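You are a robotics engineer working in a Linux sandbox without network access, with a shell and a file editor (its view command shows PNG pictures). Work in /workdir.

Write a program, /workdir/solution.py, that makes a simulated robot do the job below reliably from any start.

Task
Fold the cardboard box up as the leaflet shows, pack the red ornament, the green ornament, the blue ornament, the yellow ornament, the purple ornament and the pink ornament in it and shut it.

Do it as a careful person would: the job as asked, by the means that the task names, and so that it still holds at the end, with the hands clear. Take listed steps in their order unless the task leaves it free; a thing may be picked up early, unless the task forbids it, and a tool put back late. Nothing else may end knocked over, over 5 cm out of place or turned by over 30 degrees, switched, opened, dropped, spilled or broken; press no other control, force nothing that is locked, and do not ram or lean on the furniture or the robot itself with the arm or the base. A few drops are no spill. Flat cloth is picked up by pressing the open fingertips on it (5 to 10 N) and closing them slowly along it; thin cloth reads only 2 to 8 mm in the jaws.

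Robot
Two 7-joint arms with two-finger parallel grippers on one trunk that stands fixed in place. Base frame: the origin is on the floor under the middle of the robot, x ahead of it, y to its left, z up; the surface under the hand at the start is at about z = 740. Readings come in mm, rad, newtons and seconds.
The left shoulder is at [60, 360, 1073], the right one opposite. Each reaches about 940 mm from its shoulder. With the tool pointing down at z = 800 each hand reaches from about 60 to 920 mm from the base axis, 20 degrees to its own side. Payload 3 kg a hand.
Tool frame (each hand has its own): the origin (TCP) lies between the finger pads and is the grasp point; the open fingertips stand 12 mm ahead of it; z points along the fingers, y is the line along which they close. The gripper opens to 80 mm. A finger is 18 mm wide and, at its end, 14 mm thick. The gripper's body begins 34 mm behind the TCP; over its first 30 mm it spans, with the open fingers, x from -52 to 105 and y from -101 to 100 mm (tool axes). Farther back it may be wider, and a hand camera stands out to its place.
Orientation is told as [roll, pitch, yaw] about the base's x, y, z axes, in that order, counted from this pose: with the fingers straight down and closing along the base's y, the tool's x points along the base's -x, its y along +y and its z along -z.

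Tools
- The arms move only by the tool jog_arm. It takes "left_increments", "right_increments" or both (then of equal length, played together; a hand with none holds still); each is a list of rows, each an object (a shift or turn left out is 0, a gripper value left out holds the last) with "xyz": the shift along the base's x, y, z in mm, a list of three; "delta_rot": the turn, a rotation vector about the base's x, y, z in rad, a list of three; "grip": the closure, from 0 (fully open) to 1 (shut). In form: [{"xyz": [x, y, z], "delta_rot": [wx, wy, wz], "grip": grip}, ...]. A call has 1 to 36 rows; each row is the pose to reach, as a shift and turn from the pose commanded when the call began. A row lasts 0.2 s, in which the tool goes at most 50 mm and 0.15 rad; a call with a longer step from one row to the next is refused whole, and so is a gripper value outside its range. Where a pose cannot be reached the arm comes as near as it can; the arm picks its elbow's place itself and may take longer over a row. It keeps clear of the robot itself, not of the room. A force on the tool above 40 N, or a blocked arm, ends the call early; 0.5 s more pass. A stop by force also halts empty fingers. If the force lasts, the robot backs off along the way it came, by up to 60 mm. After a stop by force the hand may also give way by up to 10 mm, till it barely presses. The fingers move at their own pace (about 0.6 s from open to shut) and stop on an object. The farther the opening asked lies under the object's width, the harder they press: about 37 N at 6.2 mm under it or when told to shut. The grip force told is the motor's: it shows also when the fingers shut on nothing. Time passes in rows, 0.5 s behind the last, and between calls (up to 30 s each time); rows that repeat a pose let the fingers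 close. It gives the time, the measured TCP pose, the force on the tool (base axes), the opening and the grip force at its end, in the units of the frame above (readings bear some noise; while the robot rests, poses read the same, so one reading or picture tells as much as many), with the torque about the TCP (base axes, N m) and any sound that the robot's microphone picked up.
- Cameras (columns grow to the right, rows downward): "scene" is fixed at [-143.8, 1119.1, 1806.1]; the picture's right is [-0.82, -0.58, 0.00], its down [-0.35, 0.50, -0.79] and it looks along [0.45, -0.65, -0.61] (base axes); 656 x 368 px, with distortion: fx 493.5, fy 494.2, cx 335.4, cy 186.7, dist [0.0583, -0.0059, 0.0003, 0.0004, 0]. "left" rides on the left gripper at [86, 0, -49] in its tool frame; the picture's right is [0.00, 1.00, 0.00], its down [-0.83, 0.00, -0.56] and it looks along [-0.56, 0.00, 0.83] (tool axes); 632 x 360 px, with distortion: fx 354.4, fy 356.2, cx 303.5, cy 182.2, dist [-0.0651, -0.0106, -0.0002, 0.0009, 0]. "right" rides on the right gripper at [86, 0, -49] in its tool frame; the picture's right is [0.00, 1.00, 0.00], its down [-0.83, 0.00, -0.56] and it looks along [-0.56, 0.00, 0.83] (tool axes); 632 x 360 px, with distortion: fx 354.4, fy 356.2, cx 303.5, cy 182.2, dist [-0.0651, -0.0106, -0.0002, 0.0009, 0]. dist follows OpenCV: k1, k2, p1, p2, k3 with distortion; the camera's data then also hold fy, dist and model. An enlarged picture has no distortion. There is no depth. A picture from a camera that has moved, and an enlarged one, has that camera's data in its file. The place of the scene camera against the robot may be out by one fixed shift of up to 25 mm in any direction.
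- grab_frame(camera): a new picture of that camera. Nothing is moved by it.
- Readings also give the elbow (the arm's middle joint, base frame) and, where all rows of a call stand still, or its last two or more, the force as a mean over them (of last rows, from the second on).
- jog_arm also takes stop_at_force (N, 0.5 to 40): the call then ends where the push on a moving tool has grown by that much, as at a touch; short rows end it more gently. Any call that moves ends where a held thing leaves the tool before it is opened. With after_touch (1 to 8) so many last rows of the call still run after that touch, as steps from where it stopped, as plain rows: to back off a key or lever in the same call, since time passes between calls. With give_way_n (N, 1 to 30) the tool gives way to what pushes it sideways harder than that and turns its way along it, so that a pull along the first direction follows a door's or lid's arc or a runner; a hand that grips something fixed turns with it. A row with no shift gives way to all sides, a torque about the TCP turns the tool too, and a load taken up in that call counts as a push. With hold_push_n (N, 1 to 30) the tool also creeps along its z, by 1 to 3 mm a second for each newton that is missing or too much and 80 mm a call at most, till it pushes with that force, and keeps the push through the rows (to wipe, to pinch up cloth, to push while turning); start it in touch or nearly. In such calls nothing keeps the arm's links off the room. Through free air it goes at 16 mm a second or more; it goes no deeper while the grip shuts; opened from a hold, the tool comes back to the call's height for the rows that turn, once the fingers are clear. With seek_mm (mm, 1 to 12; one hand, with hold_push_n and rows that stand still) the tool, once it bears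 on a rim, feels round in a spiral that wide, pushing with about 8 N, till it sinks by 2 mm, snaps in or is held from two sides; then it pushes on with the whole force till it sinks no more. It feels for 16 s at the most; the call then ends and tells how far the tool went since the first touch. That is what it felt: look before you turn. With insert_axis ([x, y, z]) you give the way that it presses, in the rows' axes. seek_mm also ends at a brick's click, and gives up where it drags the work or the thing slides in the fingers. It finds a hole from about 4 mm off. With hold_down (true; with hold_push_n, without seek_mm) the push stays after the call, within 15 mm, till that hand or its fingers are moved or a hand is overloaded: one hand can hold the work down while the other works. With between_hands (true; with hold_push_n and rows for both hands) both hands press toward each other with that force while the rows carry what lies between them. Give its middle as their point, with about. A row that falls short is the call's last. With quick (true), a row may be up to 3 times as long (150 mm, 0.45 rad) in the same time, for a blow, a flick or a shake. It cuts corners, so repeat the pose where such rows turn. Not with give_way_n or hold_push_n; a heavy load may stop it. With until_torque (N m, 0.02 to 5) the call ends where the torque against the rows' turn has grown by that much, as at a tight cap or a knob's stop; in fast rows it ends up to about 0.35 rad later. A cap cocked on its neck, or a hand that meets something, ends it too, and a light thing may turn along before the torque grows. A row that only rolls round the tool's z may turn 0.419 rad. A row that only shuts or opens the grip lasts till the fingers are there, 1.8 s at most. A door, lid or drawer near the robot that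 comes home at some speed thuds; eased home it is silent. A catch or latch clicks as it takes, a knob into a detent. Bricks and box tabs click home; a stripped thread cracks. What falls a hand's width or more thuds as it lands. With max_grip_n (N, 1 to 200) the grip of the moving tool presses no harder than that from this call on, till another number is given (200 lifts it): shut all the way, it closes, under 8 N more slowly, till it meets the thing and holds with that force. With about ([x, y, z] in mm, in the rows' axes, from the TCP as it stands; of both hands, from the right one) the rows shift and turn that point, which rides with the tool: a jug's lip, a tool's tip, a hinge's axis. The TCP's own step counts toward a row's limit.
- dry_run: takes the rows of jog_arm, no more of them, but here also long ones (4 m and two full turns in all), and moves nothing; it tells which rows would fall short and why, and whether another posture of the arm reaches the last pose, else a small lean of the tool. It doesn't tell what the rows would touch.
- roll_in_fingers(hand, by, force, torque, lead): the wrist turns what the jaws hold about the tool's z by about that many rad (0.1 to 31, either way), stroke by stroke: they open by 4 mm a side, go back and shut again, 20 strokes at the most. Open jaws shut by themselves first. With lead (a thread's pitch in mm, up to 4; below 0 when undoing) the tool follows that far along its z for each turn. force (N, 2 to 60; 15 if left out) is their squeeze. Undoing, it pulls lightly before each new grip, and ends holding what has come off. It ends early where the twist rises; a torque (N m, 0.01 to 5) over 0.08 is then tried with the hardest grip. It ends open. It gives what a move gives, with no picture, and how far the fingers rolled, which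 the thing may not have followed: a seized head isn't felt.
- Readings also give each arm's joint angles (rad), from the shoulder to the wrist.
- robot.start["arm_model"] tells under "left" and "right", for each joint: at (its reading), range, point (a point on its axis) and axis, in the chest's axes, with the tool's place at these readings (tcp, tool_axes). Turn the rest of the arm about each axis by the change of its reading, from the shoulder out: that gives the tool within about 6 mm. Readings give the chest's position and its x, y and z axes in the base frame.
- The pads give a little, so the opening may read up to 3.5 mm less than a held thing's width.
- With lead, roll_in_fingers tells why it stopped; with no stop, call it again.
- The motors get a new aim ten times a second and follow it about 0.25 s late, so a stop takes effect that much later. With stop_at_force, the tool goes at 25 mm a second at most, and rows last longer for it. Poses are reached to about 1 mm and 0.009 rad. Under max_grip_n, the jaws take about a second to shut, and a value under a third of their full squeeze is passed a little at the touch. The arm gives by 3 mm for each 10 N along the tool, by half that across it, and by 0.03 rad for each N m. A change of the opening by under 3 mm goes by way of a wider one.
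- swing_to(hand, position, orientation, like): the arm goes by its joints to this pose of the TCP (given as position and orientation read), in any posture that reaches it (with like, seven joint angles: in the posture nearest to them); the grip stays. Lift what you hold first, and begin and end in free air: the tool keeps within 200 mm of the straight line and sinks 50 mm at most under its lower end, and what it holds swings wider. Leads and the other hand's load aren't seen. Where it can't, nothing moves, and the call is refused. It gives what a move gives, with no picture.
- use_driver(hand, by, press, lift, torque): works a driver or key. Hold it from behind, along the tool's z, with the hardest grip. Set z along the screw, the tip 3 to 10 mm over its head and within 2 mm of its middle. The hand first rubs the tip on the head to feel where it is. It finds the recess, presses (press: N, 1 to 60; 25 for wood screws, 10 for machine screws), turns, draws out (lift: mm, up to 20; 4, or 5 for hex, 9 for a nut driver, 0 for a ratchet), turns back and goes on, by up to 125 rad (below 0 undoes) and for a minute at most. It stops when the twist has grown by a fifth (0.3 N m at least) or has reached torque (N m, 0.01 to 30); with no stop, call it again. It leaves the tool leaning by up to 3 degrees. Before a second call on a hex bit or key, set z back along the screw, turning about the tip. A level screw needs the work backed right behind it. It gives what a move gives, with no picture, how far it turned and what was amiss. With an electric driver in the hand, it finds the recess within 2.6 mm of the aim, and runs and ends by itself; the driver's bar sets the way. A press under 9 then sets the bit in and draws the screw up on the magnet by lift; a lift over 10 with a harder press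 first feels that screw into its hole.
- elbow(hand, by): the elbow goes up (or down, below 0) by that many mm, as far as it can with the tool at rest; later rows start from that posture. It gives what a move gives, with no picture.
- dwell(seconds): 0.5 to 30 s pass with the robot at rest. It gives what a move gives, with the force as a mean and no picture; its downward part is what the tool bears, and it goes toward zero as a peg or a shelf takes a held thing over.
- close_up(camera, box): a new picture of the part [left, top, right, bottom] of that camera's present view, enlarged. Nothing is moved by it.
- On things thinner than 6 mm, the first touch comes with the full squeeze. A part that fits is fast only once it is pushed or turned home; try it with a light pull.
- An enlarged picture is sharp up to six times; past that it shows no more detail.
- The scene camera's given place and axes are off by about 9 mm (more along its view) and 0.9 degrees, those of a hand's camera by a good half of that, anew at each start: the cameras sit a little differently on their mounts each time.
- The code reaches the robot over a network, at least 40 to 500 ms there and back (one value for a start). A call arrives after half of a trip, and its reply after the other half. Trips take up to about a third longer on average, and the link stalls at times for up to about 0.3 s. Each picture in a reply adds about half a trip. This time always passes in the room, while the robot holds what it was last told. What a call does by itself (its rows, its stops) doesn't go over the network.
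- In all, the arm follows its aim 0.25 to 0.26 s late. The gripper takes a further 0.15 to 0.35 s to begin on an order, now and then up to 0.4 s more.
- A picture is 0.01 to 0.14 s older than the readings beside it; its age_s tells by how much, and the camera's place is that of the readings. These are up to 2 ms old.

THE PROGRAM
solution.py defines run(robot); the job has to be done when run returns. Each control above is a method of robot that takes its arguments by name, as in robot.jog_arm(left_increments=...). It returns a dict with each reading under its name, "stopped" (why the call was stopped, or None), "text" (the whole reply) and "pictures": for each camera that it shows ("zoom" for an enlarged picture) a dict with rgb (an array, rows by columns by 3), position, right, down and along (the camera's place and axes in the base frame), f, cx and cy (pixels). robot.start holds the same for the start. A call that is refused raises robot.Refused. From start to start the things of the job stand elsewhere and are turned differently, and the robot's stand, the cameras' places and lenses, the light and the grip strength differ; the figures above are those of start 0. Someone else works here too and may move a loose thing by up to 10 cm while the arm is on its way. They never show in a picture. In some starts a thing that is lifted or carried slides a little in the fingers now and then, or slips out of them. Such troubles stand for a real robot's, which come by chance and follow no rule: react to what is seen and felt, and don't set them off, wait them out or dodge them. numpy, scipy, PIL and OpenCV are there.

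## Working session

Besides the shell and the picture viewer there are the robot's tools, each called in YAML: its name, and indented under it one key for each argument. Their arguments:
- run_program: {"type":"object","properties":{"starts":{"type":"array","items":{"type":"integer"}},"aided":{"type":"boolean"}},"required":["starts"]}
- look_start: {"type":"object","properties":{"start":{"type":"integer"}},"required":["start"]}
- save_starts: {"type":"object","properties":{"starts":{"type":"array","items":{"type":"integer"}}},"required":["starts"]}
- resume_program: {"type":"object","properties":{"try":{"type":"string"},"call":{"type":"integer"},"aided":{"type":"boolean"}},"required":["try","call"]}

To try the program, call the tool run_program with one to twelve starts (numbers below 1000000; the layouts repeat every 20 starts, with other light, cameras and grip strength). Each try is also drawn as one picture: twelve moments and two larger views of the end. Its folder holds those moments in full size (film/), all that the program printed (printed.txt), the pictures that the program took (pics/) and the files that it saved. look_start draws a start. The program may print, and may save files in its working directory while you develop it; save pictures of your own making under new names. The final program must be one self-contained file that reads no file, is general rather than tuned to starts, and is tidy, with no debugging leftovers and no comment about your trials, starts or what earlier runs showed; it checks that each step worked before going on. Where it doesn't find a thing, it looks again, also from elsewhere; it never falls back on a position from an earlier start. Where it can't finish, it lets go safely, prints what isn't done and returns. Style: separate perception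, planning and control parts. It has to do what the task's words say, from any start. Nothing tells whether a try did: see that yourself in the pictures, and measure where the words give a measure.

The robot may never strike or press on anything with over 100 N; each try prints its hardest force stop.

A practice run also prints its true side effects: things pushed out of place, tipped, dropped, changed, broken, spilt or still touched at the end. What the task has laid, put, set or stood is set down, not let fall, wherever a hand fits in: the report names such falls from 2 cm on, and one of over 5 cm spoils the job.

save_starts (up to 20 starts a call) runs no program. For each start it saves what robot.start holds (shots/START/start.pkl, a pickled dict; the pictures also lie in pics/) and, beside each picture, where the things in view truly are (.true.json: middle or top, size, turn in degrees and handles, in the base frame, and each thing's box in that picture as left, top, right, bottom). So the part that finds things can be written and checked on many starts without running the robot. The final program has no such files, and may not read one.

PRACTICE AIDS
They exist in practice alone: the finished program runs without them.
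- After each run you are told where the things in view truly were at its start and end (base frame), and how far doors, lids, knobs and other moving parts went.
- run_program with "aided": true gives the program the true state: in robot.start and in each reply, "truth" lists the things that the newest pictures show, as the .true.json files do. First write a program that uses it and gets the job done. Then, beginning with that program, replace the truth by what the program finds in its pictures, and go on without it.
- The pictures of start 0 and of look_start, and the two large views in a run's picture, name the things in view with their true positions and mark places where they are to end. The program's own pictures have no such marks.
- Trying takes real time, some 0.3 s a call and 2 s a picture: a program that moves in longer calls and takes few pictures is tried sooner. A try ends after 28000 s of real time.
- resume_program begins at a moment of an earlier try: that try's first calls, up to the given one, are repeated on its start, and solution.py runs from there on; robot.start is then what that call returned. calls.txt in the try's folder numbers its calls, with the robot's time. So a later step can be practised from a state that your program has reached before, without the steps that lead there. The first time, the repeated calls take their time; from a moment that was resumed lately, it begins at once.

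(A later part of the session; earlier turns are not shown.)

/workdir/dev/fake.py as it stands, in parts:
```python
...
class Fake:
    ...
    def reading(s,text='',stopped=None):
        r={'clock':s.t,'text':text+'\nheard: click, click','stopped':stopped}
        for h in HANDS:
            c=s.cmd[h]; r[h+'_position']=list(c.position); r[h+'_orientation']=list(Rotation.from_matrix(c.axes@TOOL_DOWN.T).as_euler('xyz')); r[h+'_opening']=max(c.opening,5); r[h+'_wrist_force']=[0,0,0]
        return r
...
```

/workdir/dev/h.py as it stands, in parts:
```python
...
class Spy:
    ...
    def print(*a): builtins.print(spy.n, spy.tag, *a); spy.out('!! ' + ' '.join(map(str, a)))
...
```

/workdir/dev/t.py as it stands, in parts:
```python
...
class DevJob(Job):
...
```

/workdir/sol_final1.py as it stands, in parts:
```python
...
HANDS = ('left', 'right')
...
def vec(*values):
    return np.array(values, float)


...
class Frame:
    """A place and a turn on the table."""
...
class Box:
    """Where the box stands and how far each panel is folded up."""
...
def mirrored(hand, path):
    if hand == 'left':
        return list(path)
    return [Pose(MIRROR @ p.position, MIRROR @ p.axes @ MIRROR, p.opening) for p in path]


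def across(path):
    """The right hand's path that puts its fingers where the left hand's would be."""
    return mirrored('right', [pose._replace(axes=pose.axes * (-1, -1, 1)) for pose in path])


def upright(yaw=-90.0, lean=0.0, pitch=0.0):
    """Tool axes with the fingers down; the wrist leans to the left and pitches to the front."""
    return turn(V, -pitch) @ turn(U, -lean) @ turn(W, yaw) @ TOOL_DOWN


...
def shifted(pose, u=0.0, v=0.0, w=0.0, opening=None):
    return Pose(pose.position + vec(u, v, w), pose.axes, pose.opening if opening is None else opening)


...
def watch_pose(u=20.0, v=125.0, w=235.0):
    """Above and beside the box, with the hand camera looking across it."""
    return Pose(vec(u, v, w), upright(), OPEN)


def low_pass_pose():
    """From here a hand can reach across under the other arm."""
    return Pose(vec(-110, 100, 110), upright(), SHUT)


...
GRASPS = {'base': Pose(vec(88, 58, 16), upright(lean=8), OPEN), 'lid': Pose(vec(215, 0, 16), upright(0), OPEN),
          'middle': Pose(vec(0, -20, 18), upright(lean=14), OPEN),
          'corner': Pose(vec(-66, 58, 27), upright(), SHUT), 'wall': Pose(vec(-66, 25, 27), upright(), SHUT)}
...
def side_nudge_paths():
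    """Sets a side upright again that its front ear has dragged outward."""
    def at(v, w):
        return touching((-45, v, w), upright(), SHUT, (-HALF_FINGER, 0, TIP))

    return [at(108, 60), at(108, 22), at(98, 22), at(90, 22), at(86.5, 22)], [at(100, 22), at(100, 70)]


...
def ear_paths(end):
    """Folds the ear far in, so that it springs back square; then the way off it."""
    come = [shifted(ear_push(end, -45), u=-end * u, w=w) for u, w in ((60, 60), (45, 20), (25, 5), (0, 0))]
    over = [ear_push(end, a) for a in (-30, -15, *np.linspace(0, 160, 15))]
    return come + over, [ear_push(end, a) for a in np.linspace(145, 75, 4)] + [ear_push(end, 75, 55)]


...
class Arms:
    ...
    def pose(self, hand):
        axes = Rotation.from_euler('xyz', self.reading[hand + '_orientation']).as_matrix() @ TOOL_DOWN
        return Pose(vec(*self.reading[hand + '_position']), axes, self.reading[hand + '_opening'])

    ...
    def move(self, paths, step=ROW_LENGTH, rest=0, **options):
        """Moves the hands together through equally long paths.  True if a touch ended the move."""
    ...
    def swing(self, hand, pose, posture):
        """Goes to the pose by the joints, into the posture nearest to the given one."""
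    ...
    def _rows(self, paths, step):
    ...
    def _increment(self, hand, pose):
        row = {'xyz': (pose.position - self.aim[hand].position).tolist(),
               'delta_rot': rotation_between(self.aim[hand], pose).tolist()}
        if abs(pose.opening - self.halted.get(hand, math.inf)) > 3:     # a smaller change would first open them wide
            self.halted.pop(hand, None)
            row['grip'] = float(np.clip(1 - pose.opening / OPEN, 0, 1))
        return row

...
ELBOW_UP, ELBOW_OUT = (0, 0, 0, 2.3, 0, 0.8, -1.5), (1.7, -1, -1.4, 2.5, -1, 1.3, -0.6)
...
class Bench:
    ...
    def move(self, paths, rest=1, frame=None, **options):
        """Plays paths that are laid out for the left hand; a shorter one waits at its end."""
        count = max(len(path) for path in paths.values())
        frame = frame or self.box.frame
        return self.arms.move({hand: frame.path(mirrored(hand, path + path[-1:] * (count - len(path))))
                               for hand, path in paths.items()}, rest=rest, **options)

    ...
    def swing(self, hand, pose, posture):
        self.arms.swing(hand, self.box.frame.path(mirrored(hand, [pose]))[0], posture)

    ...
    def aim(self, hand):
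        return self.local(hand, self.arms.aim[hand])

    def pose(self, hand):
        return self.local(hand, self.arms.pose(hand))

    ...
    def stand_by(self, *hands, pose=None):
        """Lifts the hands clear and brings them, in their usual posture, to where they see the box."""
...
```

```bash
cd /workdir && sed -n 1,300p src/30_planning.py
```

```text
# ======================================================================================
# Planning: hand paths in the box frame.  They are laid out for the left hand; mirrored()
# gives the right hand's.
# ======================================================================================

MIRROR = np.diag([1.0, -1.0, 1.0])


def mirrored(hand, path):
    if hand == 'left':
        return list(path)
    return [Pose(MIRROR @ p.position, MIRROR @ p.axes @ MIRROR, p.opening) for p in path]


def across(path):
    """The right hand's path that puts its fingers where the left hand's would be."""
    return mirrored('right', [pose._replace(axes=pose.axes * (-1, -1, 1)) for pose in path])


def upright(yaw=-90.0, lean=0.0, pitch=0.0):
    """Tool axes with the fingers down; the wrist leans to the left and pitches to the front."""
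    return turn(V, -pitch) @ turn(U, -lean) @ turn(W, yaw) @ TOOL_DOWN


def touching(at, axes, opening, point=(0, 0, 0)):
    """The pose that brings a point of the tool to a place."""
    return Pose(vec(*at) - axes @ vec(*point), axes, opening)


def shifted(pose, u=0.0, v=0.0, w=0.0, opening=None):
    return Pose(pose.position + vec(u, v, w), pose.axes, pose.opening if opening is None else opening)


def descent(pose):
    """The way down to a pose, slow enough at its end to touch softly."""
    return [shifted(pose, w=w) for w in (30, 14, 9, 6, 4.8, 3.6, 2.4, 1.2, 0)]


# ---- Looking

def watch_pose(u=20.0, v=125.0, w=235.0):
    """Above and beside the box, with the hand camera looking across it."""
    return Pose(vec(u, v, w), upright(), OPEN)


def low_pass_pose():
    """From here a hand can reach across under the other arm."""
    return Pose(vec(-110, 100, 110), upright(), SHUT)


def lid_watch_pose():
    """High enough to show the raised lid clear of the fingers."""
    return watch_pose(55, 85, 300)


def survey_pose(eye, aim):
    """Puts the hand camera at the eye, looking ahead and down at the aim's u."""
    pitch = math.degrees(math.atan2(aim - eye[0], eye[2])) - CAMERA_SLANT
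    return touching(eye, upright(0, 0, pitch), OPEN, CAMERA_PLACE)


# ---- Where to work

LEFT_REACHES_EAR = 448.0                        # nearer than this x, the left arm would fold up too far


def working_x(near, far, box):
    """Where the box has room on the table as far as it is folded, and is well within both arms' reach."""
    front = 90 if box.folds['inner wall'] > 45 else 170
    back = 277 if box.folds['back wall'] < 30 else 232
    return min(max(495, near + front), far - back)


def lane_middle(y, right, left):
    """The y that leaves the fingers room on both sides of the blank."""
    margin = min(160, (left - right) / 2)
    return min(max(y, right + margin), left - margin)


def slide_frames(start, goal):
    """Squares the box up in its lane, then moves it along."""
    squared = Frame(start.origin[0], goal.origin[1], goal.angle)
    frames = []
    for a, b in ((start, squared), (squared, goal)):
        count = math.ceil(max(np.linalg.norm(b.origin - a.origin) / 8, abs(b.angle - a.angle) / 2.5))
        frames += [a.towards(b, (k + 1) / count) for k in range(count)]
    return frames


# ---- Holding

# Open fingertips that press the card down, out of the other hand's way; jaws across the double front wall.
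GRASPS = {'base': Pose(vec(88, 58, 16), upright(lean=8), OPEN), 'lid': Pose(vec(215, 0, 16), upright(0), OPEN),
          'middle': Pose(vec(0, -20, 18), upright(lean=14), OPEN),
          'corner': Pose(vec(-66, 58, 27), upright(), SHUT), 'wall': Pose(vec(-66, 25, 27), upright(), SHUT)}


def tipped(pose, angle):
    """The pose that goes along when the box is tipped up about its front edge."""
    tip, edge = turn(V, -angle), vec(-70, 0, 0)
    return Pose(edge + tip @ (pose.position - edge), tip @ pose.axes, pose.opening)


# ---- The sides

SQUEEZE = 2.5                                   # the arms give by about this much when they push on a side
SKIM = 0.4                                      # fingertips at this height pass over the table but meet the card


def side_pose(v, w, lean=0.0):
    return touching((0, v, w), upright(lean=lean), 48, (-HALF_FINGER, 0, TIP))


def drag_pose():
    """One corner of a fingertip bears lightly on the flat side."""
    return touching((0, 106, 0.4), upright(-80, -6, 5), SHUT, (-HALF_FINGER, -FINGER, TIP))


def side_lift_paths(angle):
    """The way to the edge of a low side; up with the edge, on which the finger pushes; half way back and off it."""
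    def lifted(to):
        return side_pose(HALF_WIDTH + SIDE_HEIGHT * cos(to) - 1, SIDE_HEIGHT * (sin(to) - sin(angle)) + SKIM, -8)

    landing = side_pose(129.5, SKIM, -8)
    come = [shifted(landing, w=90)] + descent(landing) + [blend(landing, lifted(angle), k / 4) for k in (1, 2, 3, 4)]
    leave = [lifted(to) for to in np.linspace(55, 35, 5)] + [shifted(lifted(32), v=v) for v in (2, 5, 9, 14, 25)]
    return come, [lifted(angle)] * 4 + [lifted(to) for to in np.arange(angle + 2, 62, 2.5)], leave


def side_push(angle):
    """The fingertip on the outer face of the side, 7 mm from its edge.  Up to upright it squeezes a little."""
    if angle < 90:
        return side_pose(HALF_WIDTH + SIDE_HEIGHT * cos(angle) + PLY * sin(angle) - SQUEEZE,
                         max(1, PLY + SIDE_HEIGHT * sin(angle) - 7), -8 * cos(angle))
    radius = SIDE_HEIGHT - 7
    return side_pose(HALF_WIDTH + radius * cos(angle) + PLY * sin(angle), PLY + radius * sin(angle) - PLY * cos(angle))


def side_approach(pose):
    """Comes down beside a side and moves in on it."""
    return [shifted(pose, v=10, w=w) for w in (70, 45, 25, 10, 4, 0)] + [shifted(pose, v=v) for v in (7, 5, 3, 1.5, 0)]


def side_stop(angle):
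    """Where a finger keeps the blank from sliding: at the edge of a low side, at the foot of a high one."""
    return side_push(angle - 2) if angle < 50 else side_pose(HALF_WIDTH + PLY - SQUEEZE, 5, -12)


def side_raise_path(angle):
    start = min(angle, 85) - 2
    return [side_push(a) for a in (*np.linspace(start, 89, math.ceil((89 - start) / 7) + 1), *range(96, 129, 8))]


def side_leave_paths(stop):
    """The pusher's and the stop's way off the sides."""
    back = [side_push(a) for a in np.linspace(150, 65, 7)]
    return back + [side_pose(106, 70)], [stop] * len(back) + [shifted(stop, v=10), shifted(stop, v=10, w=60)]


def side_nudge_paths():
    """Sets a side upright again that its front ear has dragged outward."""
    def at(v, w):
        return touching((-45, v, w), upright(), SHUT, (-HALF_FINGER, 0, TIP))

    return [at(108, 60), at(108, 22), at(98, 22), at(90, 22), at(86.5, 22)], [at(100, 22), at(100, 70)]


# ---- The ears

def ear_push(end, angle, w=13.0):
    """Shut fingers on the outer face of the front (end -1) or back (end 1) ear."""
    if angle < 0:
        at, face = vec(end * 96, 89.4 - 47 * sin(angle), w), 1
    else:
        if angle <= 90:
            radius, face = np.interp(angle, [0, 30, 55, 90], [32, 36, 42, 38.6]), 1
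        else:
            radius, face = np.interp(angle, [90, 110, 160], [20.6, 19.5, 28]), -1
        at = (vec(end * EAR_HINGE, 88, w) + radius * vec(end * cos(angle), -sin(angle), 0)
              + PLY * vec(end * sin(angle), cos(angle), 0))
    away = vec(end * max(sin(angle), 0), max(cos(angle), 0), 0)
    axes = Rotation.from_rotvec(np.cross(W, away) * math.radians(10)).as_matrix() @ upright()
    return touching(at, axes, SHUT, (-HALF_FINGER * face, -end * FINGER, TIP))


def ear_paths(end):
    """Folds the ear far in, so that it springs back square; then the way off it."""
    come = [shifted(ear_push(end, -45), u=-end * u, w=w) for u, w in ((60, 60), (45, 20), (25, 5), (0, 0))]
    over = [ear_push(end, a) for a in (-30, -15, *np.linspace(0, 160, 15))]
    return come + over, [ear_push(end, a) for a in np.linspace(145, 75, 4)] + [ear_push(end, 75, 55)]


# ---- The front wall and the inner wall that is rolled over it

LATCH_OPENING = 28.0
STRIP_V = 45.0                                  # off the middle, to leave the other hand room on the wall


def strip_pose(u, w, pitch, opening=44.0, outside=False):
    """The tip of the rear finger, by its outer face or its pad, at the front strip."""
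    point = (0, opening / 2 + FINGER * outside, TIP)
    return touching((u, STRIP_V, w), upright(pitch=pitch), opening, point)


def strip_edge(angle, radius, pitch=-3.0):
    return strip_pose(-HALF_LENGTH - radius * cos(angle), radius * sin(angle), pitch, outside=True)


def strip_face(wall, bend, radius, pitch=30.0, outside=False):
    """On the outer face of the inner wall, which is bent so far from the front wall."""
    top = min(max(bend - 11, bend / 2), 85)
    point = (vec(-HALF_LENGTH, 0, PLY) + WALL_HEIGHT * heading(180 - wall) + WALL_TOP * heading(180 - wall - top)
             + radius * heading(180 - wall - bend) + PLY * heading(270 - wall - bend))
    return strip_pose(point[0], point[2], pitch, outside=outside)


def strip_leave_path():
    return [strip_pose(-135, 72, 0, outside=True), strip_pose(-170, 72, 0, outside=True)]


def wall_roll_path():
    """Goes under the lifted strip, pushes it upright and bends the inner wall over the ears."""
    return ([strip_pose(-165, w, 2, outside=True) for w in (132, 72, 35, 20, 12)]
            + [strip_edge(a, 78, a / 2) for a in range(8, 61, 6)]
            + [strip_face(*at, outside=True) for at in ((65, 10, 32), (75, 10, 32), *[(84, 10, 32)] * 3, (90, 18, 32),
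                                                        *[(91, 30, 32)] * 2, (91, 45, 34), *[(91, 58, 38)] * 2)]
            + [strip_face(*at) for at in ((91, 64, 29), (91, 68, 30), (91, 68, 30), (88, 76, 30), (88, 84, 30),
                                          *[(88, 92, 30)] * 2, (88, 98, 30), *[(88, 104, 30)] * 2,
                                          (88, 113, 30, 27), (88, 122, 30, 23))])


def curled_roll_path(wall):
    """For a strip that has curled up: the front finger sets the wall upright, then the rear one comes down."""
    def behind(wall, radius=30.0, pitch=38.0, opening=70.0):
        at = vec(8 - radius / 6 - HALF_LENGTH, STRIP_V, PLY) + radius * heading(180 - wall) + PLY * heading(270 - wall)
        return touching(at, upright(pitch=pitch), opening, (0, -opening / 2, TIP))

    first = shifted(behind(max(wall, 45)), u=-13)
    return ([shifted(first, u=-25, w=90), shifted(first, u=-25, w=32), first]
            + [behind(a) for a in np.linspace(max(wall, 45), 90, 6)]
            + [behind(90, *at) for at in ((30, 38, 61), (30, 38, 52), (30, 38, 44), (25, 34, 44), (19, 30, 40),
                                          (16, 27, 34), (15, 23, LATCH_OPENING)) for _ in range(2)])


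def inner_wall_path():
    """With the front pad behind the front wall, the rear fingertip swings the inner wall down to the floor."""
    return ([strip_face(88, 122, 30, 23)._replace(opening=LATCH_OPENING)] * 2
            + [strip_pose(*at, LATCH_OPENING) for at in ((-44, 21, 11), (-43.5, 17.5, 0), (-43.5, 17.5, 0))])


def latch_paths(w):
    """The fingertip low on the inner wall; then jaws that shut slightly upward, to slide the tabs over the floor."""
    return [strip_pose(-47.5, w, -8, LATCH_OPENING)], [latch_pose(-62, w + 0.5, -8)]


def latch_pose(u=-66.0, w=13.0, pitch=0.0, opening=SHUT):
    return strip_pose(u, w, pitch, opening)


def wall_top_press(w):
    """A fingertip on the far end of the wall's top."""
    return touching((-64, 72, w), upright(lean=8, pitch=-10), SHUT, (HALF_FINGER, FINGER / 2, TIP))


# ---- The back wall, the wings and the flap

# The opening and the jaws' shift as they shut on a panel that leans on the outer one.
CLOSING_IN = ((OPEN, 30), (OPEN, 30), (48, 20), (20, 6), (SHUT, 0))


def lid_point(wall, lid, along, inward=0.0):
    """A point of the lid's middle line for these angles of the back wall and the lid."""
    return (vec(HALF_LENGTH, 0, PLY) + WALL_HEIGHT * heading(wall)
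            + along * heading(wall + lid) + inward * heading(wall + lid + 90))


def wing_lift(wall, lid, lean=25.0, tip=0.0):
    """Slanted fingers under the edge of the flat wing, with the box tipped so far."""
    at = tipped(Pose(lid_point(wall, lid, 90, -PLY) + 113 * V, TOOL_DOWN, SHUT), tip).position
    return touching(at, upright(lean=lean), SHUT, (-HALF_FINGER, -FINGER, -TIP))


def back_wall_paths():
    """The holder tips the box, the lifter reaches under the lid; pairs of their paths, then the lifter's own two."""
    held, under = GRASPS['wall'], wing_lift(0, 0, tip=16)
    tipping = [held, tipped(held, 16)], [shifted(under, v=35, w=30), shifted(under, v=35, w=-14)]
    reach = [shifted(under, v=v, w=-14) for v in (24, 12, 0)] + [shifted(under, w=-7), under, under]
    tips, walls = np.linspace(14, 0, 6), np.linspace(5, 35, 6)
    lowering = ([tipped(held, tip) for tip in [16] * len(reach) + list(tips)],
                reach + [wing_lift(a, min(0.6 * a, 9), tip=tip) for tip, a in zip(tips, walls)])
    up = [wing_lift(a, 9, np.interp(a, [35, 60], [25, 35])) for a in range(42, 91, 7)] + [wing_lift(91, 14, 35)]
    off = shifted(wing_lift(42, 0), v=40)
    down = [wing_lift(*at, 35) for at in ((80, 8), (70, 5), (60, 2), (50, 0), (42, 0))] + [off, shifted(off, w=70)]
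    return tipping, lowering, up, down


def wing_grip(wall, lid, wing, opening, radius=22.0, inward=0.0, facing=None):
    """Jaws on the wing, coming slantwise from its front end."""
```

```bash
cd /workdir && cat runs/103_start15/printed.txt; sed -n 85,112p runs/103_start15/calls.txt | cut -c1-400; cat dev/t.py; cat dev/d5.py; cat dev/chk.py
```

```text
Try 1: a place is out of reach.
Try 2: a place is out of reach.
Try 3: a place is out of reach.
Try 4: a place is out of reach.
Try 5: a place is out of reach.
Try 6: a place is out of reach.
Could not fold the left front ear in: it went wrong 6 times.
Not done: fold the left front ear in, fold the right front ear in, lift the front wall, roll the front wall over, fold the left back ear in, fold the right back ear in, raise the back wall, fold the right wing, fold the left wing, fold the flap, pack the red ornament, pack the green ornament, pack the blue ornament, pack the yellow ornament, pack the purple ornament, pack the pink ornament, check the packing, put the wings in, tuck the flap in, shut the lid.
85 165.6 s swing_to
86 169.1 s jog_arm
87 169.4 s grab_frame
88 169.9 s grab_frame
89 171.8 s jog_arm
90 174.0 s jog_arm
91 175.9 s jog_arm
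92 178.5 s jog_arm
93 186.5 s jog_arm
94 189.8 s jog_arm
95 191.6 s jog_arm
96 194.9 s jog_arm
97 196.5 s jog_arm
98 197.5 s jog_arm
99 199.2 s jog_arm
100 200.2 s jog_arm
101 201.3 s jog_arm
102 202.9 s jog_arm
103 204.0 s jog_arm
104 205.1 s jog_arm
105 206.9 s jog_arm
106 207.9 s jog_arm
107 209.0 s jog_arm
108 210.4 s jog_arm
109 211.5 s jog_arm
110 212.5 s jog_arm
111 214.0 s jog_arm
112 215.0 s jog_arm


# ---- dev: the real program, with the truth printed beside its estimates
def tname(n): return 'cardboard box ' + n.replace(' wing', ' lid wing').replace('flap', 'lid flap')
def short(n): return ''.join(w[0] for w in n.split())
_fit = fit_box
def fit_box(*a, **k):
    r = _fit(*a, **k); fit_box.found = r[1]; fit_box.box = r[0]; return r
_stray = fit_stray
def fit_stray(*a):
    fit_stray.last = _stray(*a); return fit_stray.last
class DevJob(Job):
    def __init__(s, robot):
        super().__init__(robot); s.spy = robot
    def say(s, what):
        T = s.spy.truth; e = ''
        if 'cardboard box' in T:
            B = s.spy.box(); f = fit_box.box.frame; e = 'err %s %.1f' % (B.to_local(f.origin)[:2], f.angle - B.angle)
        s.spy.out('%3d %4.0fs %s found %.2f %s' % (s.spy.n, s.arms.reading['clock'], what, fit_box.found, e))
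    def look(s, hands, expected=None):
        try: super().look(hands, expected)
        finally:
            T = s.spy.truth; s.spy.state(s)
            s.say('look %s ' % ''.join(h[0] for h in hands) + ' '.join('%s %.0f/%s' % (short(n), s.box.folds[n], '%.0f' % T[tname(n)]['now'] + '?' * (T[tname(n)]['n'] <= s.spy.n - len(hands)) if tname(n) in T else '-') for n in expected or ()))
    def check_place(s, hands):
        try: return super().check_place(hands)
        finally: s.spy.state(s); s.say('check')
    def oerr(s, c):
        t = s.spy.truth.get(c + ' ornament'); o = s.ornaments()[c]
        return '%s %s' % (c[:3], np.round(s.box.frame.to_base(o.middle) - t['centre'], 1) if t else o.middle)
    def note_faces(s, *a):
        r = super().note_faces(*a)
        s.spy.out('%3d orn ' % s.spy.n + ' '.join(s.oerr(c) for c in r) + (' | ' + ' '.join(str(np.round(p.middle[:2]).astype(int)) for p in s.packed.values()) if len(r) == 6 else '')); return r
    def inspect(s, c, view):
        fit_stray.last = None; super().inspect(c, view); t = s.spy.truth.get(c + ' ornament')
        if fit_stray.last:
            o, f = fit_stray.last; s.spy.out('%3d STRAY %s at %s err %s tilt %.0f/%s fit %.2f' % (s.spy.n, c, np.round(s.box.frame.to_local(o.middle)), np.round(o.middle - t['centre'], 1), math.degrees(math.acos(o.axis[2])), t.get('tilt'), f))
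    def attempt(s, step, folds, **k):
        f = getattr(step, 'func', step); s.spy.tag = ' '.join([f.__name__] + [str(x) for x in getattr(step, 'args', ())]); s.spy.out('== ' + s.spy.tag)
        return super().attempt(step, folds, **k)
def go(J, first=0, last=99):
    try:
        for task, step, folds in J.steps()[first:last]: J.attempt(step, folds)
    except Trouble as e:
        print('TROUBLE', e); J.let_go(); return
    print('ALL DONE %.0f s' % J.arms.reading['clock'])
def resumed(robot, run, call):
    """job state as it was at that call of that run"""
    J = DevJob(robot); S = [s for n, s in pickle.load(open('/workdir/runs/%s/states.pkl' % run, 'rb')) if n <= call][-1]
    J.box = Box(Frame(*S['frame']), S['folds']); J.holder, J.grasp, J.loose, J.packed = S['holder'], S.get('grasp'), *[{c: Ornament(*o) if isinstance(o, tuple) else Ornament(o - 8 * W, W) for c, o in S[k].items()} for k in ('loose', 'packed')]
    if J.box.folds['inner wall'] > 80: J.box = J.box.folded({'front wall': 90, 'wall top': 81, 'inner wall': 99})
    J.room = S['room'] if 'room' in S else (S['ff'][0] - 170, S['ff'][0] + 277, S['ff'][1])
    for h in HANDS: J.cameras[h].mount, J.cameras[h].white = S['cams'][h]
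    return J
def tell(J, what=''):
    B = J.spy.box(); o = ''
    for h in HANDS:
        p = J.arms.pose(h); o += ' | %s %s F%s' % (h[0], B.to_local(p.position + TIP * p.axes[:, 2]), np.round(J.arms.force(h) @ B.axes).astype(int))
    T = ' '.join(short(k[14:]) + '%.0f' % t['now'] for k, t in sorted(J.spy.truth.items()) if 'now' in t and t['n'] == J.spy.n and abs(t['now']) > .6)
    J.spy.out('%d %s%s %s box %s' % (J.spy.n, what, o, T, J.box.frame.to_local(vec(*J.spy.truth['cardboard box']['centre']))))
def main(robot):
    J = DevJob(robot); go(J, 0, 4); print(robot.angles())
"""offline check of fold estimates against the truth"""
exec(open('/workdir/dev/off.py').read())
def tname(n): return 'cardboard box ' + n.replace(' wing', ' lid wing').replace('flap', 'lid flap')
def states(L):
    S={}; T={}
    for n,tag,name,kw,d in L:
        for t in d.get('truth') or []: T[t['name']]=t
        if 'cardboard box' in T:
            t=T['cardboard box']; S[n]=Box(Frame(*t['centre'][:2],t['yaw']+90),{k:T[tname(k)]['now'] for k in NAMES if tname(k) in T})
    return S
def prepare(run):
    L=load(run); cams={h:Camera() for h in HANDS}; Vs=views_of(L,cams); S=states(L)
    fit_box(Vs[:5],S[Vs[4].n],cameras=list(cams.values()))
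    return L,{v.n:v for v in Vs},S
def prepare2(run):
    """views by call, true states, and the program's own states"""
    L=load(run); ST=pickle.load(open(glob.glob(f'/workdir/runs/{run}*/states.pkl')[0],'rb')); cams={h:Camera() for h in HANDS}
    for h in HANDS: cams[h].mount,cams[h].white=ST[-1][1]['cams'][h]
    return L,{v.n:v for v in views_of(L,cams)},states(L),{n:Box(Frame(*s['frame']),s['folds']) for n,s in ST}
def wire(v,box,z=1):
    im=cv2.resize(np.clip(v.rgb*1.2,0,255).astype(np.uint8),None,fx=z,fy=z,interpolation=cv2.INTER_CUBIC)
    m,f,rim=projected_edges(v,box); px=v.project(m); ok=v.contains(px)&(v.meets(px,box)[1]>np.linalg.norm(m-v.eye()[0],axis=1)-6)
    for p in px[ok]: cv2.circle(im,tuple(((p+.5)*z*16-8).astype(int)),12,(0,255,255),-1,cv2.LINE_AA,4)
    return im
def dump(run,a,b,hands='lr'):
    L=load(run); S=states(L)
    for n,tag,name,kw,d in L[a:b+1]:
        if name=='grab_frame': continue
        F=S[n].frame; o=''
        for h in HANDS:
            if h[0] in hands:
                p=rpose(d,h); o+=' | %s %s o%.1f F%s'%(h[0],np.round(F.to_local(p.position+TIP*p.axes[:,2]),1),p.opening,np.round(vec(*d[h+'_wrist_force'])@F.axes).astype(int))
        T=' '.join(''.join(w[0] for w in t['name'].split()[2:])+'%.0f'%t['now'] for t in d.get('truth') or [] if 'now' in t and abs(t['now'])>.6)
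        print(n,name[:3],''.join(k[0]+str(len(v)) for k,v in kw.items() if 'incr' in k),o,T,(d.get('stopped') or '')[:50])
def moves(run,key,tol=2,a=0,b=9999):
    """calls at which a thing is first seen at a new place"""
    last=None
    for n,tag,name,kw,d in load(run)[a:b+1]:
        for t in d.get('truth') or []:
            if t['name']==key:
                c=vec(*t['centre'])
                if last is None or np.abs(c-last[1]).max()>tol: print(key,'%s->%d'%(last and seen,n),tag,c,'tilt',t.get('tilt')); last=(n,c)
                seen=n
```

```bash
cd /workdir && cat dev/d3.py | head -30; cat mk2; ls runs/103_start15; cat > dev/d5.py <<'E'
def main(robot):
    J = DevJob(robot)
    R = robot.start
    print({k: v for k, v in R.items() if k not in ('pictures', 'truth', 'arm_model', 'text')})
    print(R['text'][:600])
    robot.grab_frame(camera='scene')
    B = robot.box(); J.box = Box(B)
    print(B.origin, B.angle)
    push, leave = side_nudge_paths()
    print(J.pose('right').position, J.pose('left').position)
    try:
        J.move({'right': across(leave)}, rest=0)
    except Mishap as e:
        print(e)
    print(J.arms.reading['text'][:1500])
    print(J.pose('right').position, J.pose('left').position)
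    robot.grab_frame(camera='scene')
E
./mk2 dev/t.py dev/d5.py
```

```text
def main(robot):
    go(DevJob(robot))
#!/bin/bash
# ./mk2            -> final solution.py ; ./mk2 dev/x.py -> dev build
cd /workdir
if [ $# = 0 ]; then cat src/[0-9]*.py > solution.py; else cat src/[0-9]*.py dev/h.py "$@" > solution.py; fi
python3 -m py_compile solution.py
calls.txt
film
film.png
pics
printed.txt
solution.py
```

resume_program:
  try: "103_start15"
  call: 96
  aided: true

```text
start 15: the program ran to its end; ended at 198 s after 3 calls; force stops 0; side effects: ornament box lid is still touched; picture: runs/104_start15/film.png
truly, at the start (base frame, mm): cardboard box middle [427.0, 79.0, 741.0], turned -92.0 degrees; red ornament middle [303.0, -144.0, 754.0], turned -88.0 degrees; cardboard box inside top [429.0, 79.0, 743.0], turned -92.0 degrees; green ornament middle [306.0, -220.0, 754.0], turned -71.0 degrees; blue ornament middle [379.0, -142.0, 754.0], turned -54.0 degrees; yellow ornament middle [382.0, -218.0, 754.0], turned -37.0 degrees; purple ornament middle [455.0, -140.0, 754.0], turned -20.0 degrees; pink ornament middle [458.0, -216.0, 754.0], turned -3.0 degrees; folded red t-shirt middle [613.0, -372.0, 770.0], turned -89.0 degrees; folded red t-shirt middle [607.0, -368.0, 750.0], turned -91.0 degrees; blue t-shirt middle [377.0, -410.0, 766.0]; grey tray middle [368.0, -410.0, 760.0], turned 90.0 degrees; cardboard box front wall middle [339.0, 82.0, 741.0], turned to -0.0 degrees (shut 90.0, open 0.0); cardboard box right side middle [423.0, -27.0, 741.0], turned to 0.0 degrees (shut 90.0, open 0.0); cardboard box wall top middle [316.0, 83.0, 741.0], turned to -0.0 degrees (shut 90.0, open 0.0); cardboard box back wall middle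 [516.0, 75.0, 741.0], turned to -0.0 degrees (shut 90.0, open 0.0)
truly, at the end (base frame, mm): cardboard box middle [420.0, 52.0, 742.0], turned -89.0 degrees; red ornament middle [303.0, -144.0, 754.0], turned -88.0 degrees; cardboard box inside top [422.0, 52.0, 743.0], turned -89.0 degrees; green ornament middle [306.0, -220.0, 754.0], turned -71.0 degrees; blue ornament middle [379.0, -142.0, 754.0], turned -54.0 degrees; yellow ornament middle [382.0, -218.0, 754.0], turned -37.0 degrees; purple ornament middle [455.0, -140.0, 754.0], turned -20.0 degrees; pink ornament middle [458.0, -216.0, 754.0], turned -3.0 degrees; cardboard box lid flap middle [672.0, 55.0, 741.0], turned to 0.2 degrees (shut 90.0, open 0.0); cardboard box lid middle [593.0, 54.0, 741.0], turned to -0.0 degrees (shut 90.0, open 0.0); cardboard box left side middle [419.0, 137.0, 761.0], turned to 92.3 degrees (shut 90.0, open 0.0); cardboard box left front ear middle [355.0, 112.0, 760.0], turned to 92.2 degrees (shut 90.0, open 0.0); cardboard box right lid wing middle [596.0, -42.0, 741.0], turned to 0.2 degrees (shut 90.0, open 0.0); cardboard box left lid wing middle [594.0, 151.0, 741.0], turned to 0.2 degrees (shut 90.0, open 0.0); cardboard box back wall middle [509.0, 53.0, 741.0], turned to -0.0 degrees (shut 90.0, open 0.0); cardboard box front wall middle [332.0, 50.0, 742.0], turned to 0.0 degrees (shut 90.0, open 0.0)
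truly, parts that move: cardboard box front wall turns from 90 (shut) to 0 (open) degrees: -0 at the start, -0 to -0 on the way, 0 at the end; cardboard box right side turns from 90 (shut) to 0 (open) degrees: 0 at the start, 0 to 159.7 on the way, 92.8 at the end; cardboard box wall top turns from 90 (shut) to 0 (open) degrees: -0 at the start, -0 to -0 on the way, 0 at the end; cardboard box back wall turns from 90 (shut) to 0 (open) degrees: -0 at the start, -0 to 0.2 on the way, -0 at the end; cardboard box inner wall turns from 90 (shut) to 0 (open) degrees: 0 at the start, 0 to 0 on the way, 0 at the end; cardboard box left front ear turns from 90 (shut) to 0 (open) degrees: 0 at the start, -70.3 to 158.3 on the way, 92.2 at the end; cardboard box left side turns from 90 (shut) to 0 (open) degrees: 0 at the start, 0 to 160.2 on the way, 92.3 at the end; cardboard box right front ear turns from 90 (shut) to 0 (open) degrees: 0 at the start, -68.6 to 0.1 on the way, -32.8 at the end
e, 'clock': 194.9, 'left_position': [634.0, 54.0, 755.0], 'left_orientation': [0.0, -0.009, 0.011], 'left_wrist_force': [-4.5, 2.7, 24.2], 'left_mean force': [-4.78, 2.45, 23.64], 'left_still pressing with': 24, 'left_wrist_torque': [0.11, 0.15, 0.14], 'left_opening': 79.9, 'left_grasp_force': 0.1, 'left_joint angles': [0.532, 0.789, -0.044, 1.775, 0.049, 0.572, 0.471], 'left_elbow': [304.4, 219.8, 1236.7], 'right_position': [372.2, 147.0, 774.2], 'right_orientation': [-0.002, -0.004, 1.581], 'right_wrist_force': [0.6, 2.9, 0.2], 'right_mean force': [0.2, 2.02, 0.14], 'right_wrist_torque': [0.01, 0.0, 0.02], 'right_opening': 0.1, 'right_grasp_force': 28.8, 'right_joint angles': [0.618, 0.681, 0.384, 2.0, -0.471, 0.543, -0.248], 'right_elbow': [252.1, -187.5, 1270.0], "right joints allow a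 turn about the tool's z of": [3.316, -3.665], 'chest position': [-0.8, 0.1, 1073.1], 'chest axes': [[1.0, 0.0, 0.0006], [0.0, 1.0, -0.0001], [-0.0006, 0.0001, 1.0]]}
0  clock: 194.9
left_position: [634.0, 54.0, 755.0]
left_orientation: [0.0, -0.009, 0.011]
left_wrist_force: [-4.5, 2.7, 24.2]
left_mean force: [-4.78, 2.45, 23.64]
left_still pressing with: 24
left_wrist_torque: [0.11, 0.15, 0.14]
left_opening: 79.9
left_grasp_force: 0.1
left_joint angles: [0.532, 0.789, -0.044, 1.775, 0.049, 0.572, 0.471]
left_elbow: [304.4, 219.8, 1236.7]
right_position: [372.2, 147.0, 774.2]
right_orientation: [-0.002, -0.004, 1.581]
right_wrist_force: [0.6, 2.9, 0.2]
right_mean force: [0.2, 2.02, 0.14]
right_wrist_torque: [0.01, 0.0, 0.02]
right_opening: 0.1
right_grasp_forc
1  [420.  52. 740.] 1.0
1  [-46.1 -95.8  34.2] [214.   -1.7  15. ]
2  clock: 196.8
left_position: [634.0, 54.0, 755.0]
left_orientation: [0.0, -0.009, 0.011]
left_wrist_force: [-2.7, 2.8, 24.5]
left_still pressing with: 24
left_wrist_torque: [0.14, 0.15, 0.15]
left_opening: 79.9
left_grasp_force: 0.0
left_joint angles: [0.532, 0.789, -0.044, 1.775, 0.049, 0.572, 0.471]
left_elbow: [304.4, 219.8, 1236.7]
right_position: [371.4, 161.0, 822.3]
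right_orientation: [0.002, 0.005, 1.586]
right_wrist_force: [0.4, 0.0, 0.0]
right_wrist_torque: [0.0, 0.01, -0.01]
right_opening: 0.1
right_grasp_force: 28.3
right_joint angles: [0.597, 0.606, 0.442, 1.976, -0.412, 0.653, -0.286]
right_elbow: [241.0, -193.6, 1291.7]
right joints allow a turn about the tool's z of: [3.142, -0.175]
chest position: [-0.7, 0.0, 1073.1]
chest axes: [[1.0, 0.0, 0.0005], [0.0, 1.0, 0.0], [-0.0005, 0.0, 1.0]]
2  [ -46.7 -109.8   82.3] [214.   -1.7  15. ]
```

```bash
cd /workdir && cat > dev/d5.py <<'E'
def main(robot):
    J = DevJob(robot)
    robot.grab_frame(camera='scene')
    B = robot.box(); J.box = Box(B)
    print(J.pose('right').position, J.pose('left').position)
    def dry(name, path):
        path = J.box.frame.path(mirrored('right', path))
        rows = J.arms._rows({'right': path}, 20)
        r = robot.dry_run(right_increments=[J.arms._increment('right', row['right']) for row in rows][:36])
        print(name, r['text'][:700])
    a = J.aim('right')
    dry('up', [shifted(a, w=18)])
    dry('up+pass', [shifted(a, w=18), low_pass_pose()])
    dry('pass', [low_pass_pose()])
    dry('level back', [shifted(a, u=-60), shifted(a, u=-60, v=150)])
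    dry('level right', [shifted(a, v=150)])
    dry('level right turning', [a._replace(position=a.position + vec(-64, 210, 0), axes=upright())])
    print(a.axes, upright())
E
./mk2 dev/t.py dev/d5.py
```

```text
(no output)
```

resume_program:
  try: "103_start15"
  call: 97
  aided: true

```text
start 15: the program ran to its end; ended at 199 s after 7 calls; force stops 0; side effects: ornament box lid is still touched; picture: runs/105_start15/film.png
truly, at the start (base frame, mm): cardboard box middle [427.0, 79.0, 741.0], turned -92.0 degrees; red ornament middle [303.0, -144.0, 754.0], turned -88.0 degrees; cardboard box inside top [429.0, 79.0, 743.0], turned -92.0 degrees; green ornament middle [306.0, -220.0, 754.0], turned -71.0 degrees; blue ornament middle [379.0, -142.0, 754.0], turned -54.0 degrees; yellow ornament middle [382.0, -218.0, 754.0], turned -37.0 degrees; purple ornament middle [455.0, -140.0, 754.0], turned -20.0 degrees; pink ornament middle [458.0, -216.0, 754.0], turned -3.0 degrees; folded red t-shirt middle [613.0, -372.0, 770.0], turned -89.0 degrees; folded red t-shirt middle [607.0, -368.0, 750.0], turned -91.0 degrees; blue t-shirt middle [377.0, -410.0, 766.0]; grey tray middle [368.0, -410.0, 760.0], turned 90.0 degrees; cardboard box front wall middle [339.0, 82.0, 741.0], turned to -0.0 degrees (shut 90.0, open 0.0); cardboard box right side middle [423.0, -27.0, 741.0], turned to 0.0 degrees (shut 90.0, open 0.0); cardboard box wall top middle [316.0, 83.0, 741.0], turned to -0.0 degrees (shut 90.0, open 0.0); cardboard box back wall middle [516.0, 75.0, 741.0], turned to -0.0 degrees (shut 90.0, open 0.0)
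truly, at the end (base frame, mm): cardboard box middle [420.0, 52.0, 742.0], turned -89.0 degrees; red ornament middle [303.0, -144.0, 754.0], turned -88.0 degrees; green ornament middle [306.0, -220.0, 754.0], turned -71.0 degrees; blue ornament middle [379.0, -142.0, 754.0], turned -54.0 degrees; yellow ornament middle [382.0, -218.0, 754.0], turned -37.0 degrees; purple ornament middle [455.0, -140.0, 754.0], turned -20.0 degrees; pink ornament middle [458.0, -216.0, 754.0], turned -3.0 degrees; cardboard box lid flap middle [672.0, 55.0, 741.0], turned to 0.2 degrees (shut 90.0, open 0.0); cardboard box lid middle [593.0, 54.0, 741.0], turned to -0.0 degrees (shut 90.0, open 0.0); cardboard box left front ear middle [355.0, 112.0, 760.0], turned to 92.2 degrees (shut 90.0, open 0.0); cardboard box left side middle [419.0, 137.0, 761.0], turned to 92.3 degrees (shut 90.0, open 0.0); cardboard box right lid wing middle [596.0, -42.0, 741.0], turned to 0.2 degrees (shut 90.0, open 0.0); cardboard box left lid wing middle [594.0, 151.0, 741.0], turned to 0.2 degrees (shut 90.0, open 0.0); cardboard box back wall middle [509.0, 53.0, 741.0], turned to -0.0 degrees (shut 90.0, open 0.0); cardboard box front wall middle [332.0, 50.0, 742.0], turned to 0.0 degrees (shut 90.0, open 0.0); cardboard box left back ear middle [503.0, 151.0, 761.0], turned to -34.5 degrees (shut 90.0, open 0.0)
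truly, parts that move: cardboard box front wall turns from 90 (shut) to 0 (open) degrees: -0 at the start, -0 to -0 on the way, 0 at the end; cardboard box right side turns from 90 (shut) to 0 (open) degrees: 0 at the start, 0 to 0 on the way, 0 at the end; cardboard box wall top turns from 90 (shut) to 0 (open) degrees: -0 at the start, -0 to -0 on the way, 0 at the end; cardboard box back wall turns from 90 (shut) to 0 (open) degrees: -0 at the start, -0 to -0 on the way, -0 at the end; cardboard box lid flap turns from 90 (shut) to 0 (open) degrees: 0.2 at the start, 0.2 to 0.2 on the way, 0.2 at the end; cardboard box left front ear turns from 90 (shut) to 0 (open) degrees: 92.2 at the start, 92.2 to 92.2 on the way, 92.2 at the end; cardboard box lid turns from 90 (shut) to 0 (open) degrees: -0 at the start, -0 to -0 on the way, -0 at the end; cardboard box left side turns from 90 (shut) to 0 (open) degrees: 92.3 at the start, 92.3 to 92.3 on the way, 92.3 at the end
1  [ -47.4 -109.7   82.5] [214.   -1.7  15. ]
2  up right hand would fall short: row 1 (row 1: the arm would meet the other arm; short by 17.0 mm and 0.0 rad; no clear posture reaches the last pose from here; it does with the tool turned by [0.0, -0.262, 0.0] rad about the base axes)
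3  up+pass right hand would fall short: row 1, 2, 3, 4, 5, 6, 7, 8, 9, 10, 11, 12 (row 1: the arm would meet the other arm; short by 17.0 mm and 0.0 rad; another posture of the arm reaches the last pose)
4  pass every row is in reach
5  level back every row is in reach
6  level right right hand would fall short: row 2, 3, 4, 5, 6, 7, 8 (row 2: the arm would meet the other arm; short by 19.0 mm and 0.0 rad; no clear posture reaches the last pose from here; it does with the tool turned by [0.0, -0.262, 0.0] rad about the base axes)
7  level right turning every row is in reach
7  [[-0.  1.  0.]
 [ 1.  0.  0.]
 [ 0.  0. -1.]] [[-0.  1.  0.]
 [ 1.  0.  0.]
 [ 0.  0. -1.]]
```

```bash
cd /workdir && cat > dev/d5.py <<'E'
import re
def main(robot):
    J = DevJob(robot)
    def dry(hand, path):
        path = J.box.frame.path(mirrored(hand, path))
        r = robot.dry_run(**{hand + '_increments': [J.arms._increment(hand, p) for p in path]})['text']
        if 'every row' in r: return 'ok'
        return r.split('fall short: ')[1][:110]
    over, back = ear_paths(-1); push, leave = side_nudge_paths(); path = over + back + push + leave
    grid = [(x, y) for y in (45, 75, 105, 135, 165) for x in (400, 420, 440)]
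    for x, y in grid:
        J.box = Box(Frame(x, y, 0))
        J.stand_by(*HANDS)
        J.move({'right': [shifted(GRASPS['base'], w=60), shifted(GRASPS['base'], w=10)]})
        a = dry('left', path)
        J.move({'right': [shifted(GRASPS['base'], w=75)]})
        J.stand_by(*HANDS)
        J.swing('left', watch_pose(120), ELBOW_UP)
        J.move({'left': [shifted(GRASPS['lid'], w=60), shifted(GRASPS['lid'], w=3)]})
        try:
            J.move({'right': [low_pass_pose()]})
            b = [dry('right', [shifted(p, w=w) for p in across(path)] + [low_pass_pose()])[:n] for w, n in ((0, 60), (20, 14), (40, 14))]
        except Mishap as e: b = e
        p = over[3].position
        print(x, y, '%.0f' % np.hypot(x + p[0] - 60, y + p[1] - 360), a[:60], '|', b)
        J.move({'left': [shifted(GRASPS['lid'], w=75)]})
        J.stand_by('right'); J.stand_by('left')
E
./mk2 dev/t.py dev/d5.py
```

```text
(no output)
```

run_program:
  starts: [15]
  aided: true

```text
start 15: the program ran to its end; ended at 442 s after 258 calls; force stops 0; side effects: none; picture: runs/106_start15/film.png
truly, at the start (base frame, mm): cardboard box middle [427.0, 79.0, 741.0], turned -92.0 degrees; red ornament middle [303.0, -144.0, 754.0], turned -88.0 degrees; cardboard box inside top [429.0, 79.0, 743.0], turned -92.0 degrees; green ornament middle [306.0, -220.0, 754.0], turned -71.0 degrees; blue ornament middle [379.0, -142.0, 754.0], turned -54.0 degrees; yellow ornament middle [382.0, -218.0, 754.0], turned -37.0 degrees; purple ornament middle [455.0, -140.0, 754.0], turned -20.0 degrees; pink ornament middle [458.0, -216.0, 754.0], turned -3.0 degrees; folded red t-shirt middle [613.0, -372.0, 770.0], turned -89.0 degrees; folded red t-shirt middle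 [607.0, -368.0, 750.0], turned -91.0 degrees; blue t-shirt middle [377.0, -410.0, 766.0]; grey tray middle [368.0, -410.0, 760.0], turned 90.0 degrees; cardboard box front wall middle [339.0, 82.0, 741.0], turned to -0.0 degrees (shut 90.0, open 0.0); cardboard box right side middle [423.0, -27.0, 741.0], turned to 0.0 degrees (shut 90.0, open 0.0); cardboard box wall top middle [316.0, 83.0, 741.0], turned to -0.0 degrees (shut 90.0, open 0.0); cardboard box back wall middle [516.0, 75.0, 741.0], turned to -0.0 degrees (shut 90.0, open 0.0)
truly, at the end (base frame, mm): cardboard box middle [427.0, 79.0, 741.0], turned -92.0 degrees; red ornament middle [303.0, -144.0, 754.0], turned -88.0 degrees; cardboard box inside top [429.0, 79.0, 743.0], turned -92.0 degrees; green ornament middle [306.0, -220.0, 754.0], turned -71.0 degrees; blue ornament middle [379.0, -142.0, 754.0], turned -54.0 degrees; yellow ornament middle [382.0, -218.0, 754.0], turned -37.0 degrees; purple ornament middle [455.0, -140.0, 754.0], turned -20.0 degrees; pink ornament middle [458.0, -216.0, 754.0], turned -3.0 degrees; cardboard box left lid wing middle [606.0, 168.0, 741.0], turned to 0.0 degrees (shut 90.0, open 0.0); cardboard box lid middle [599.0, 71.0, 741.0], turned to 0.0 degrees (shut 90.0, open 0.0); cardboard box left back ear middle [520.0, 181.0, 741.0], turned to 0.0 degrees (shut 90.0, open 0.0); cardboard box lid flap middle [678.0, 68.0, 741.0], turned to 0.0 degrees (shut 90.0, open 0.0); cardboard box back wall middle [516.0, 75.0, 741.0], turned to -0.0 degrees (shut 90.0, open 0.0); cardboard box left side middle [432.0, 185.0, 741.0], turned to 0.0 degrees (shut 90.0, open 0.0); cardboard box front wall middle [339.0, 82.0, 741.0], turned to -0.0 degrees (shut 90.0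, open 0.0); cardboard box right lid wing middle [598.0, -25.0, 741.0], turned to 0.0 degrees (shut 90.0, open 0.0)
truly, parts that move: cardboard box front wall turns from 90 (shut) to 0 (open) degrees: -0 at the start, -0 to -0 on the way, -0 at the end; cardboard box right side turns from 90 (shut) to 0 (open) degrees: 0 at the start, 0 to 0 on the way, 0 at the end; cardboard box wall top turns from 90 (shut) to 0 (open) degrees: -0 at the start, -0 to -0 on the way, -0 at the end; cardboard box back wall turns from 90 (shut) to 0 (open) degrees: -0 at the start, -0 to -0 on the way, -0 at the end; cardboard box left side turns from 90 (shut) to 0 (open) degrees: 0 at the start, 0 to 0 on the way, 0 at the end; cardboard box left front ear turns from 90 (shut) to 0 (open) degrees: 0 at the start, 0 to 0 on the way, 0 at the end; cardboard box right front ear turns from 90 (shut) to 0 (open) degrees: 0 at the start, 0 to 0 on the way, 0 at the end; cardboard box left back ear turns from 90 (shut) to 0 (open) degrees: 0 at the start, 0 to 0 on the way, 0 at the end
15  400 45 293 ok | ['ok', 'ok', 'row 27, 33 (ro']
35  420 45 309 ok | ['ok', 'row 33, 34 (ro', 'row 1, 2, 27, ']
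55  440 45 326 ok | ['row 33, 34 (row 33: the arm would meet the other arm; short ', 'row 1, 27, 33,', 'row 1, 2, 27, ']
75  400 75 276 ok | ['ok', 'ok', 'row 33 (row 33']
95  420 75 293 ok | ['ok', 'row 33 (row 33', 'row 1, 27, 33,']
115  440 75 310 ok | ['row 34 (row 34: the arm would meet the other arm; short by 2', 'row 1, 27, 33,', 'row 1, 2, 3, 2']
135  400 105 260 ok | ['ok', 'ok', 'ok']
155  420 105 278 ok | ['ok', 'ok', 'row 33, 34 (ro']
175  440 105 296 ok | ['ok', 'row 33, 34 (ro', 'row 1, 27, 33,']
195  400 135 248 row 14, 15, 16, 17, 18, 19, 20, 21, 22, 23, 24, 25, 30 (row  | ['ok', 'ok', 'ok']
215  420 135 266 ok | ['ok', 'ok', 'row 33 (row 33']
235  440 135 285 ok | ['ok', 'ok', 'row 1, 4, 33, ']
255  400 165 238 row 13, 14, 15, 16, 17, 18, 19, 20, 21, 22, 23, 24, 25, 30,  | ['ok', 'ok', 'ok']
258    # REFUSED 258 swing_to it found no way there; nothing moved
257  TROUBLE the right arm finds no way to its place
```

```bash
cd /workdir; grep -n "LEFT_REACHES\|SHOULDER" -r src src_bak_1215 src_bak_1425 | cut -c1-200
```

```text
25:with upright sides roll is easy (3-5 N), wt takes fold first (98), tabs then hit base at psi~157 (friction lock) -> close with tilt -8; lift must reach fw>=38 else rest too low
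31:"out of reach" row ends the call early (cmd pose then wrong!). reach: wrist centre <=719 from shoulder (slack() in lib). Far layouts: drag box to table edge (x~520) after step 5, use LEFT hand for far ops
55:067 (starts 0-4,6-8, full job, aided logging): false "box is not where it was" alarms (check_place), 40 N stops in lift_sides/crease; start 7 reached closing
src/60_job.py:110:        if ear == 'left front ear' and self.box.frame.origin[0] < LEFT_REACHES_EAR:
src/30_planning.py:66:LEFT_REACHES_EAR = 448.0                        # nearer than this x, the left arm would fold up too far
src_bak_1425/60_job.py:107:        if ear == 'left front ear' and self.box.frame.origin[0] < LEFT_REACHES_EAR:
src_bak_1425/30_planning.py:66:LEFT_REACHES_EAR = 448.0                        # nearer than this x, the left arm would fold up too far
```

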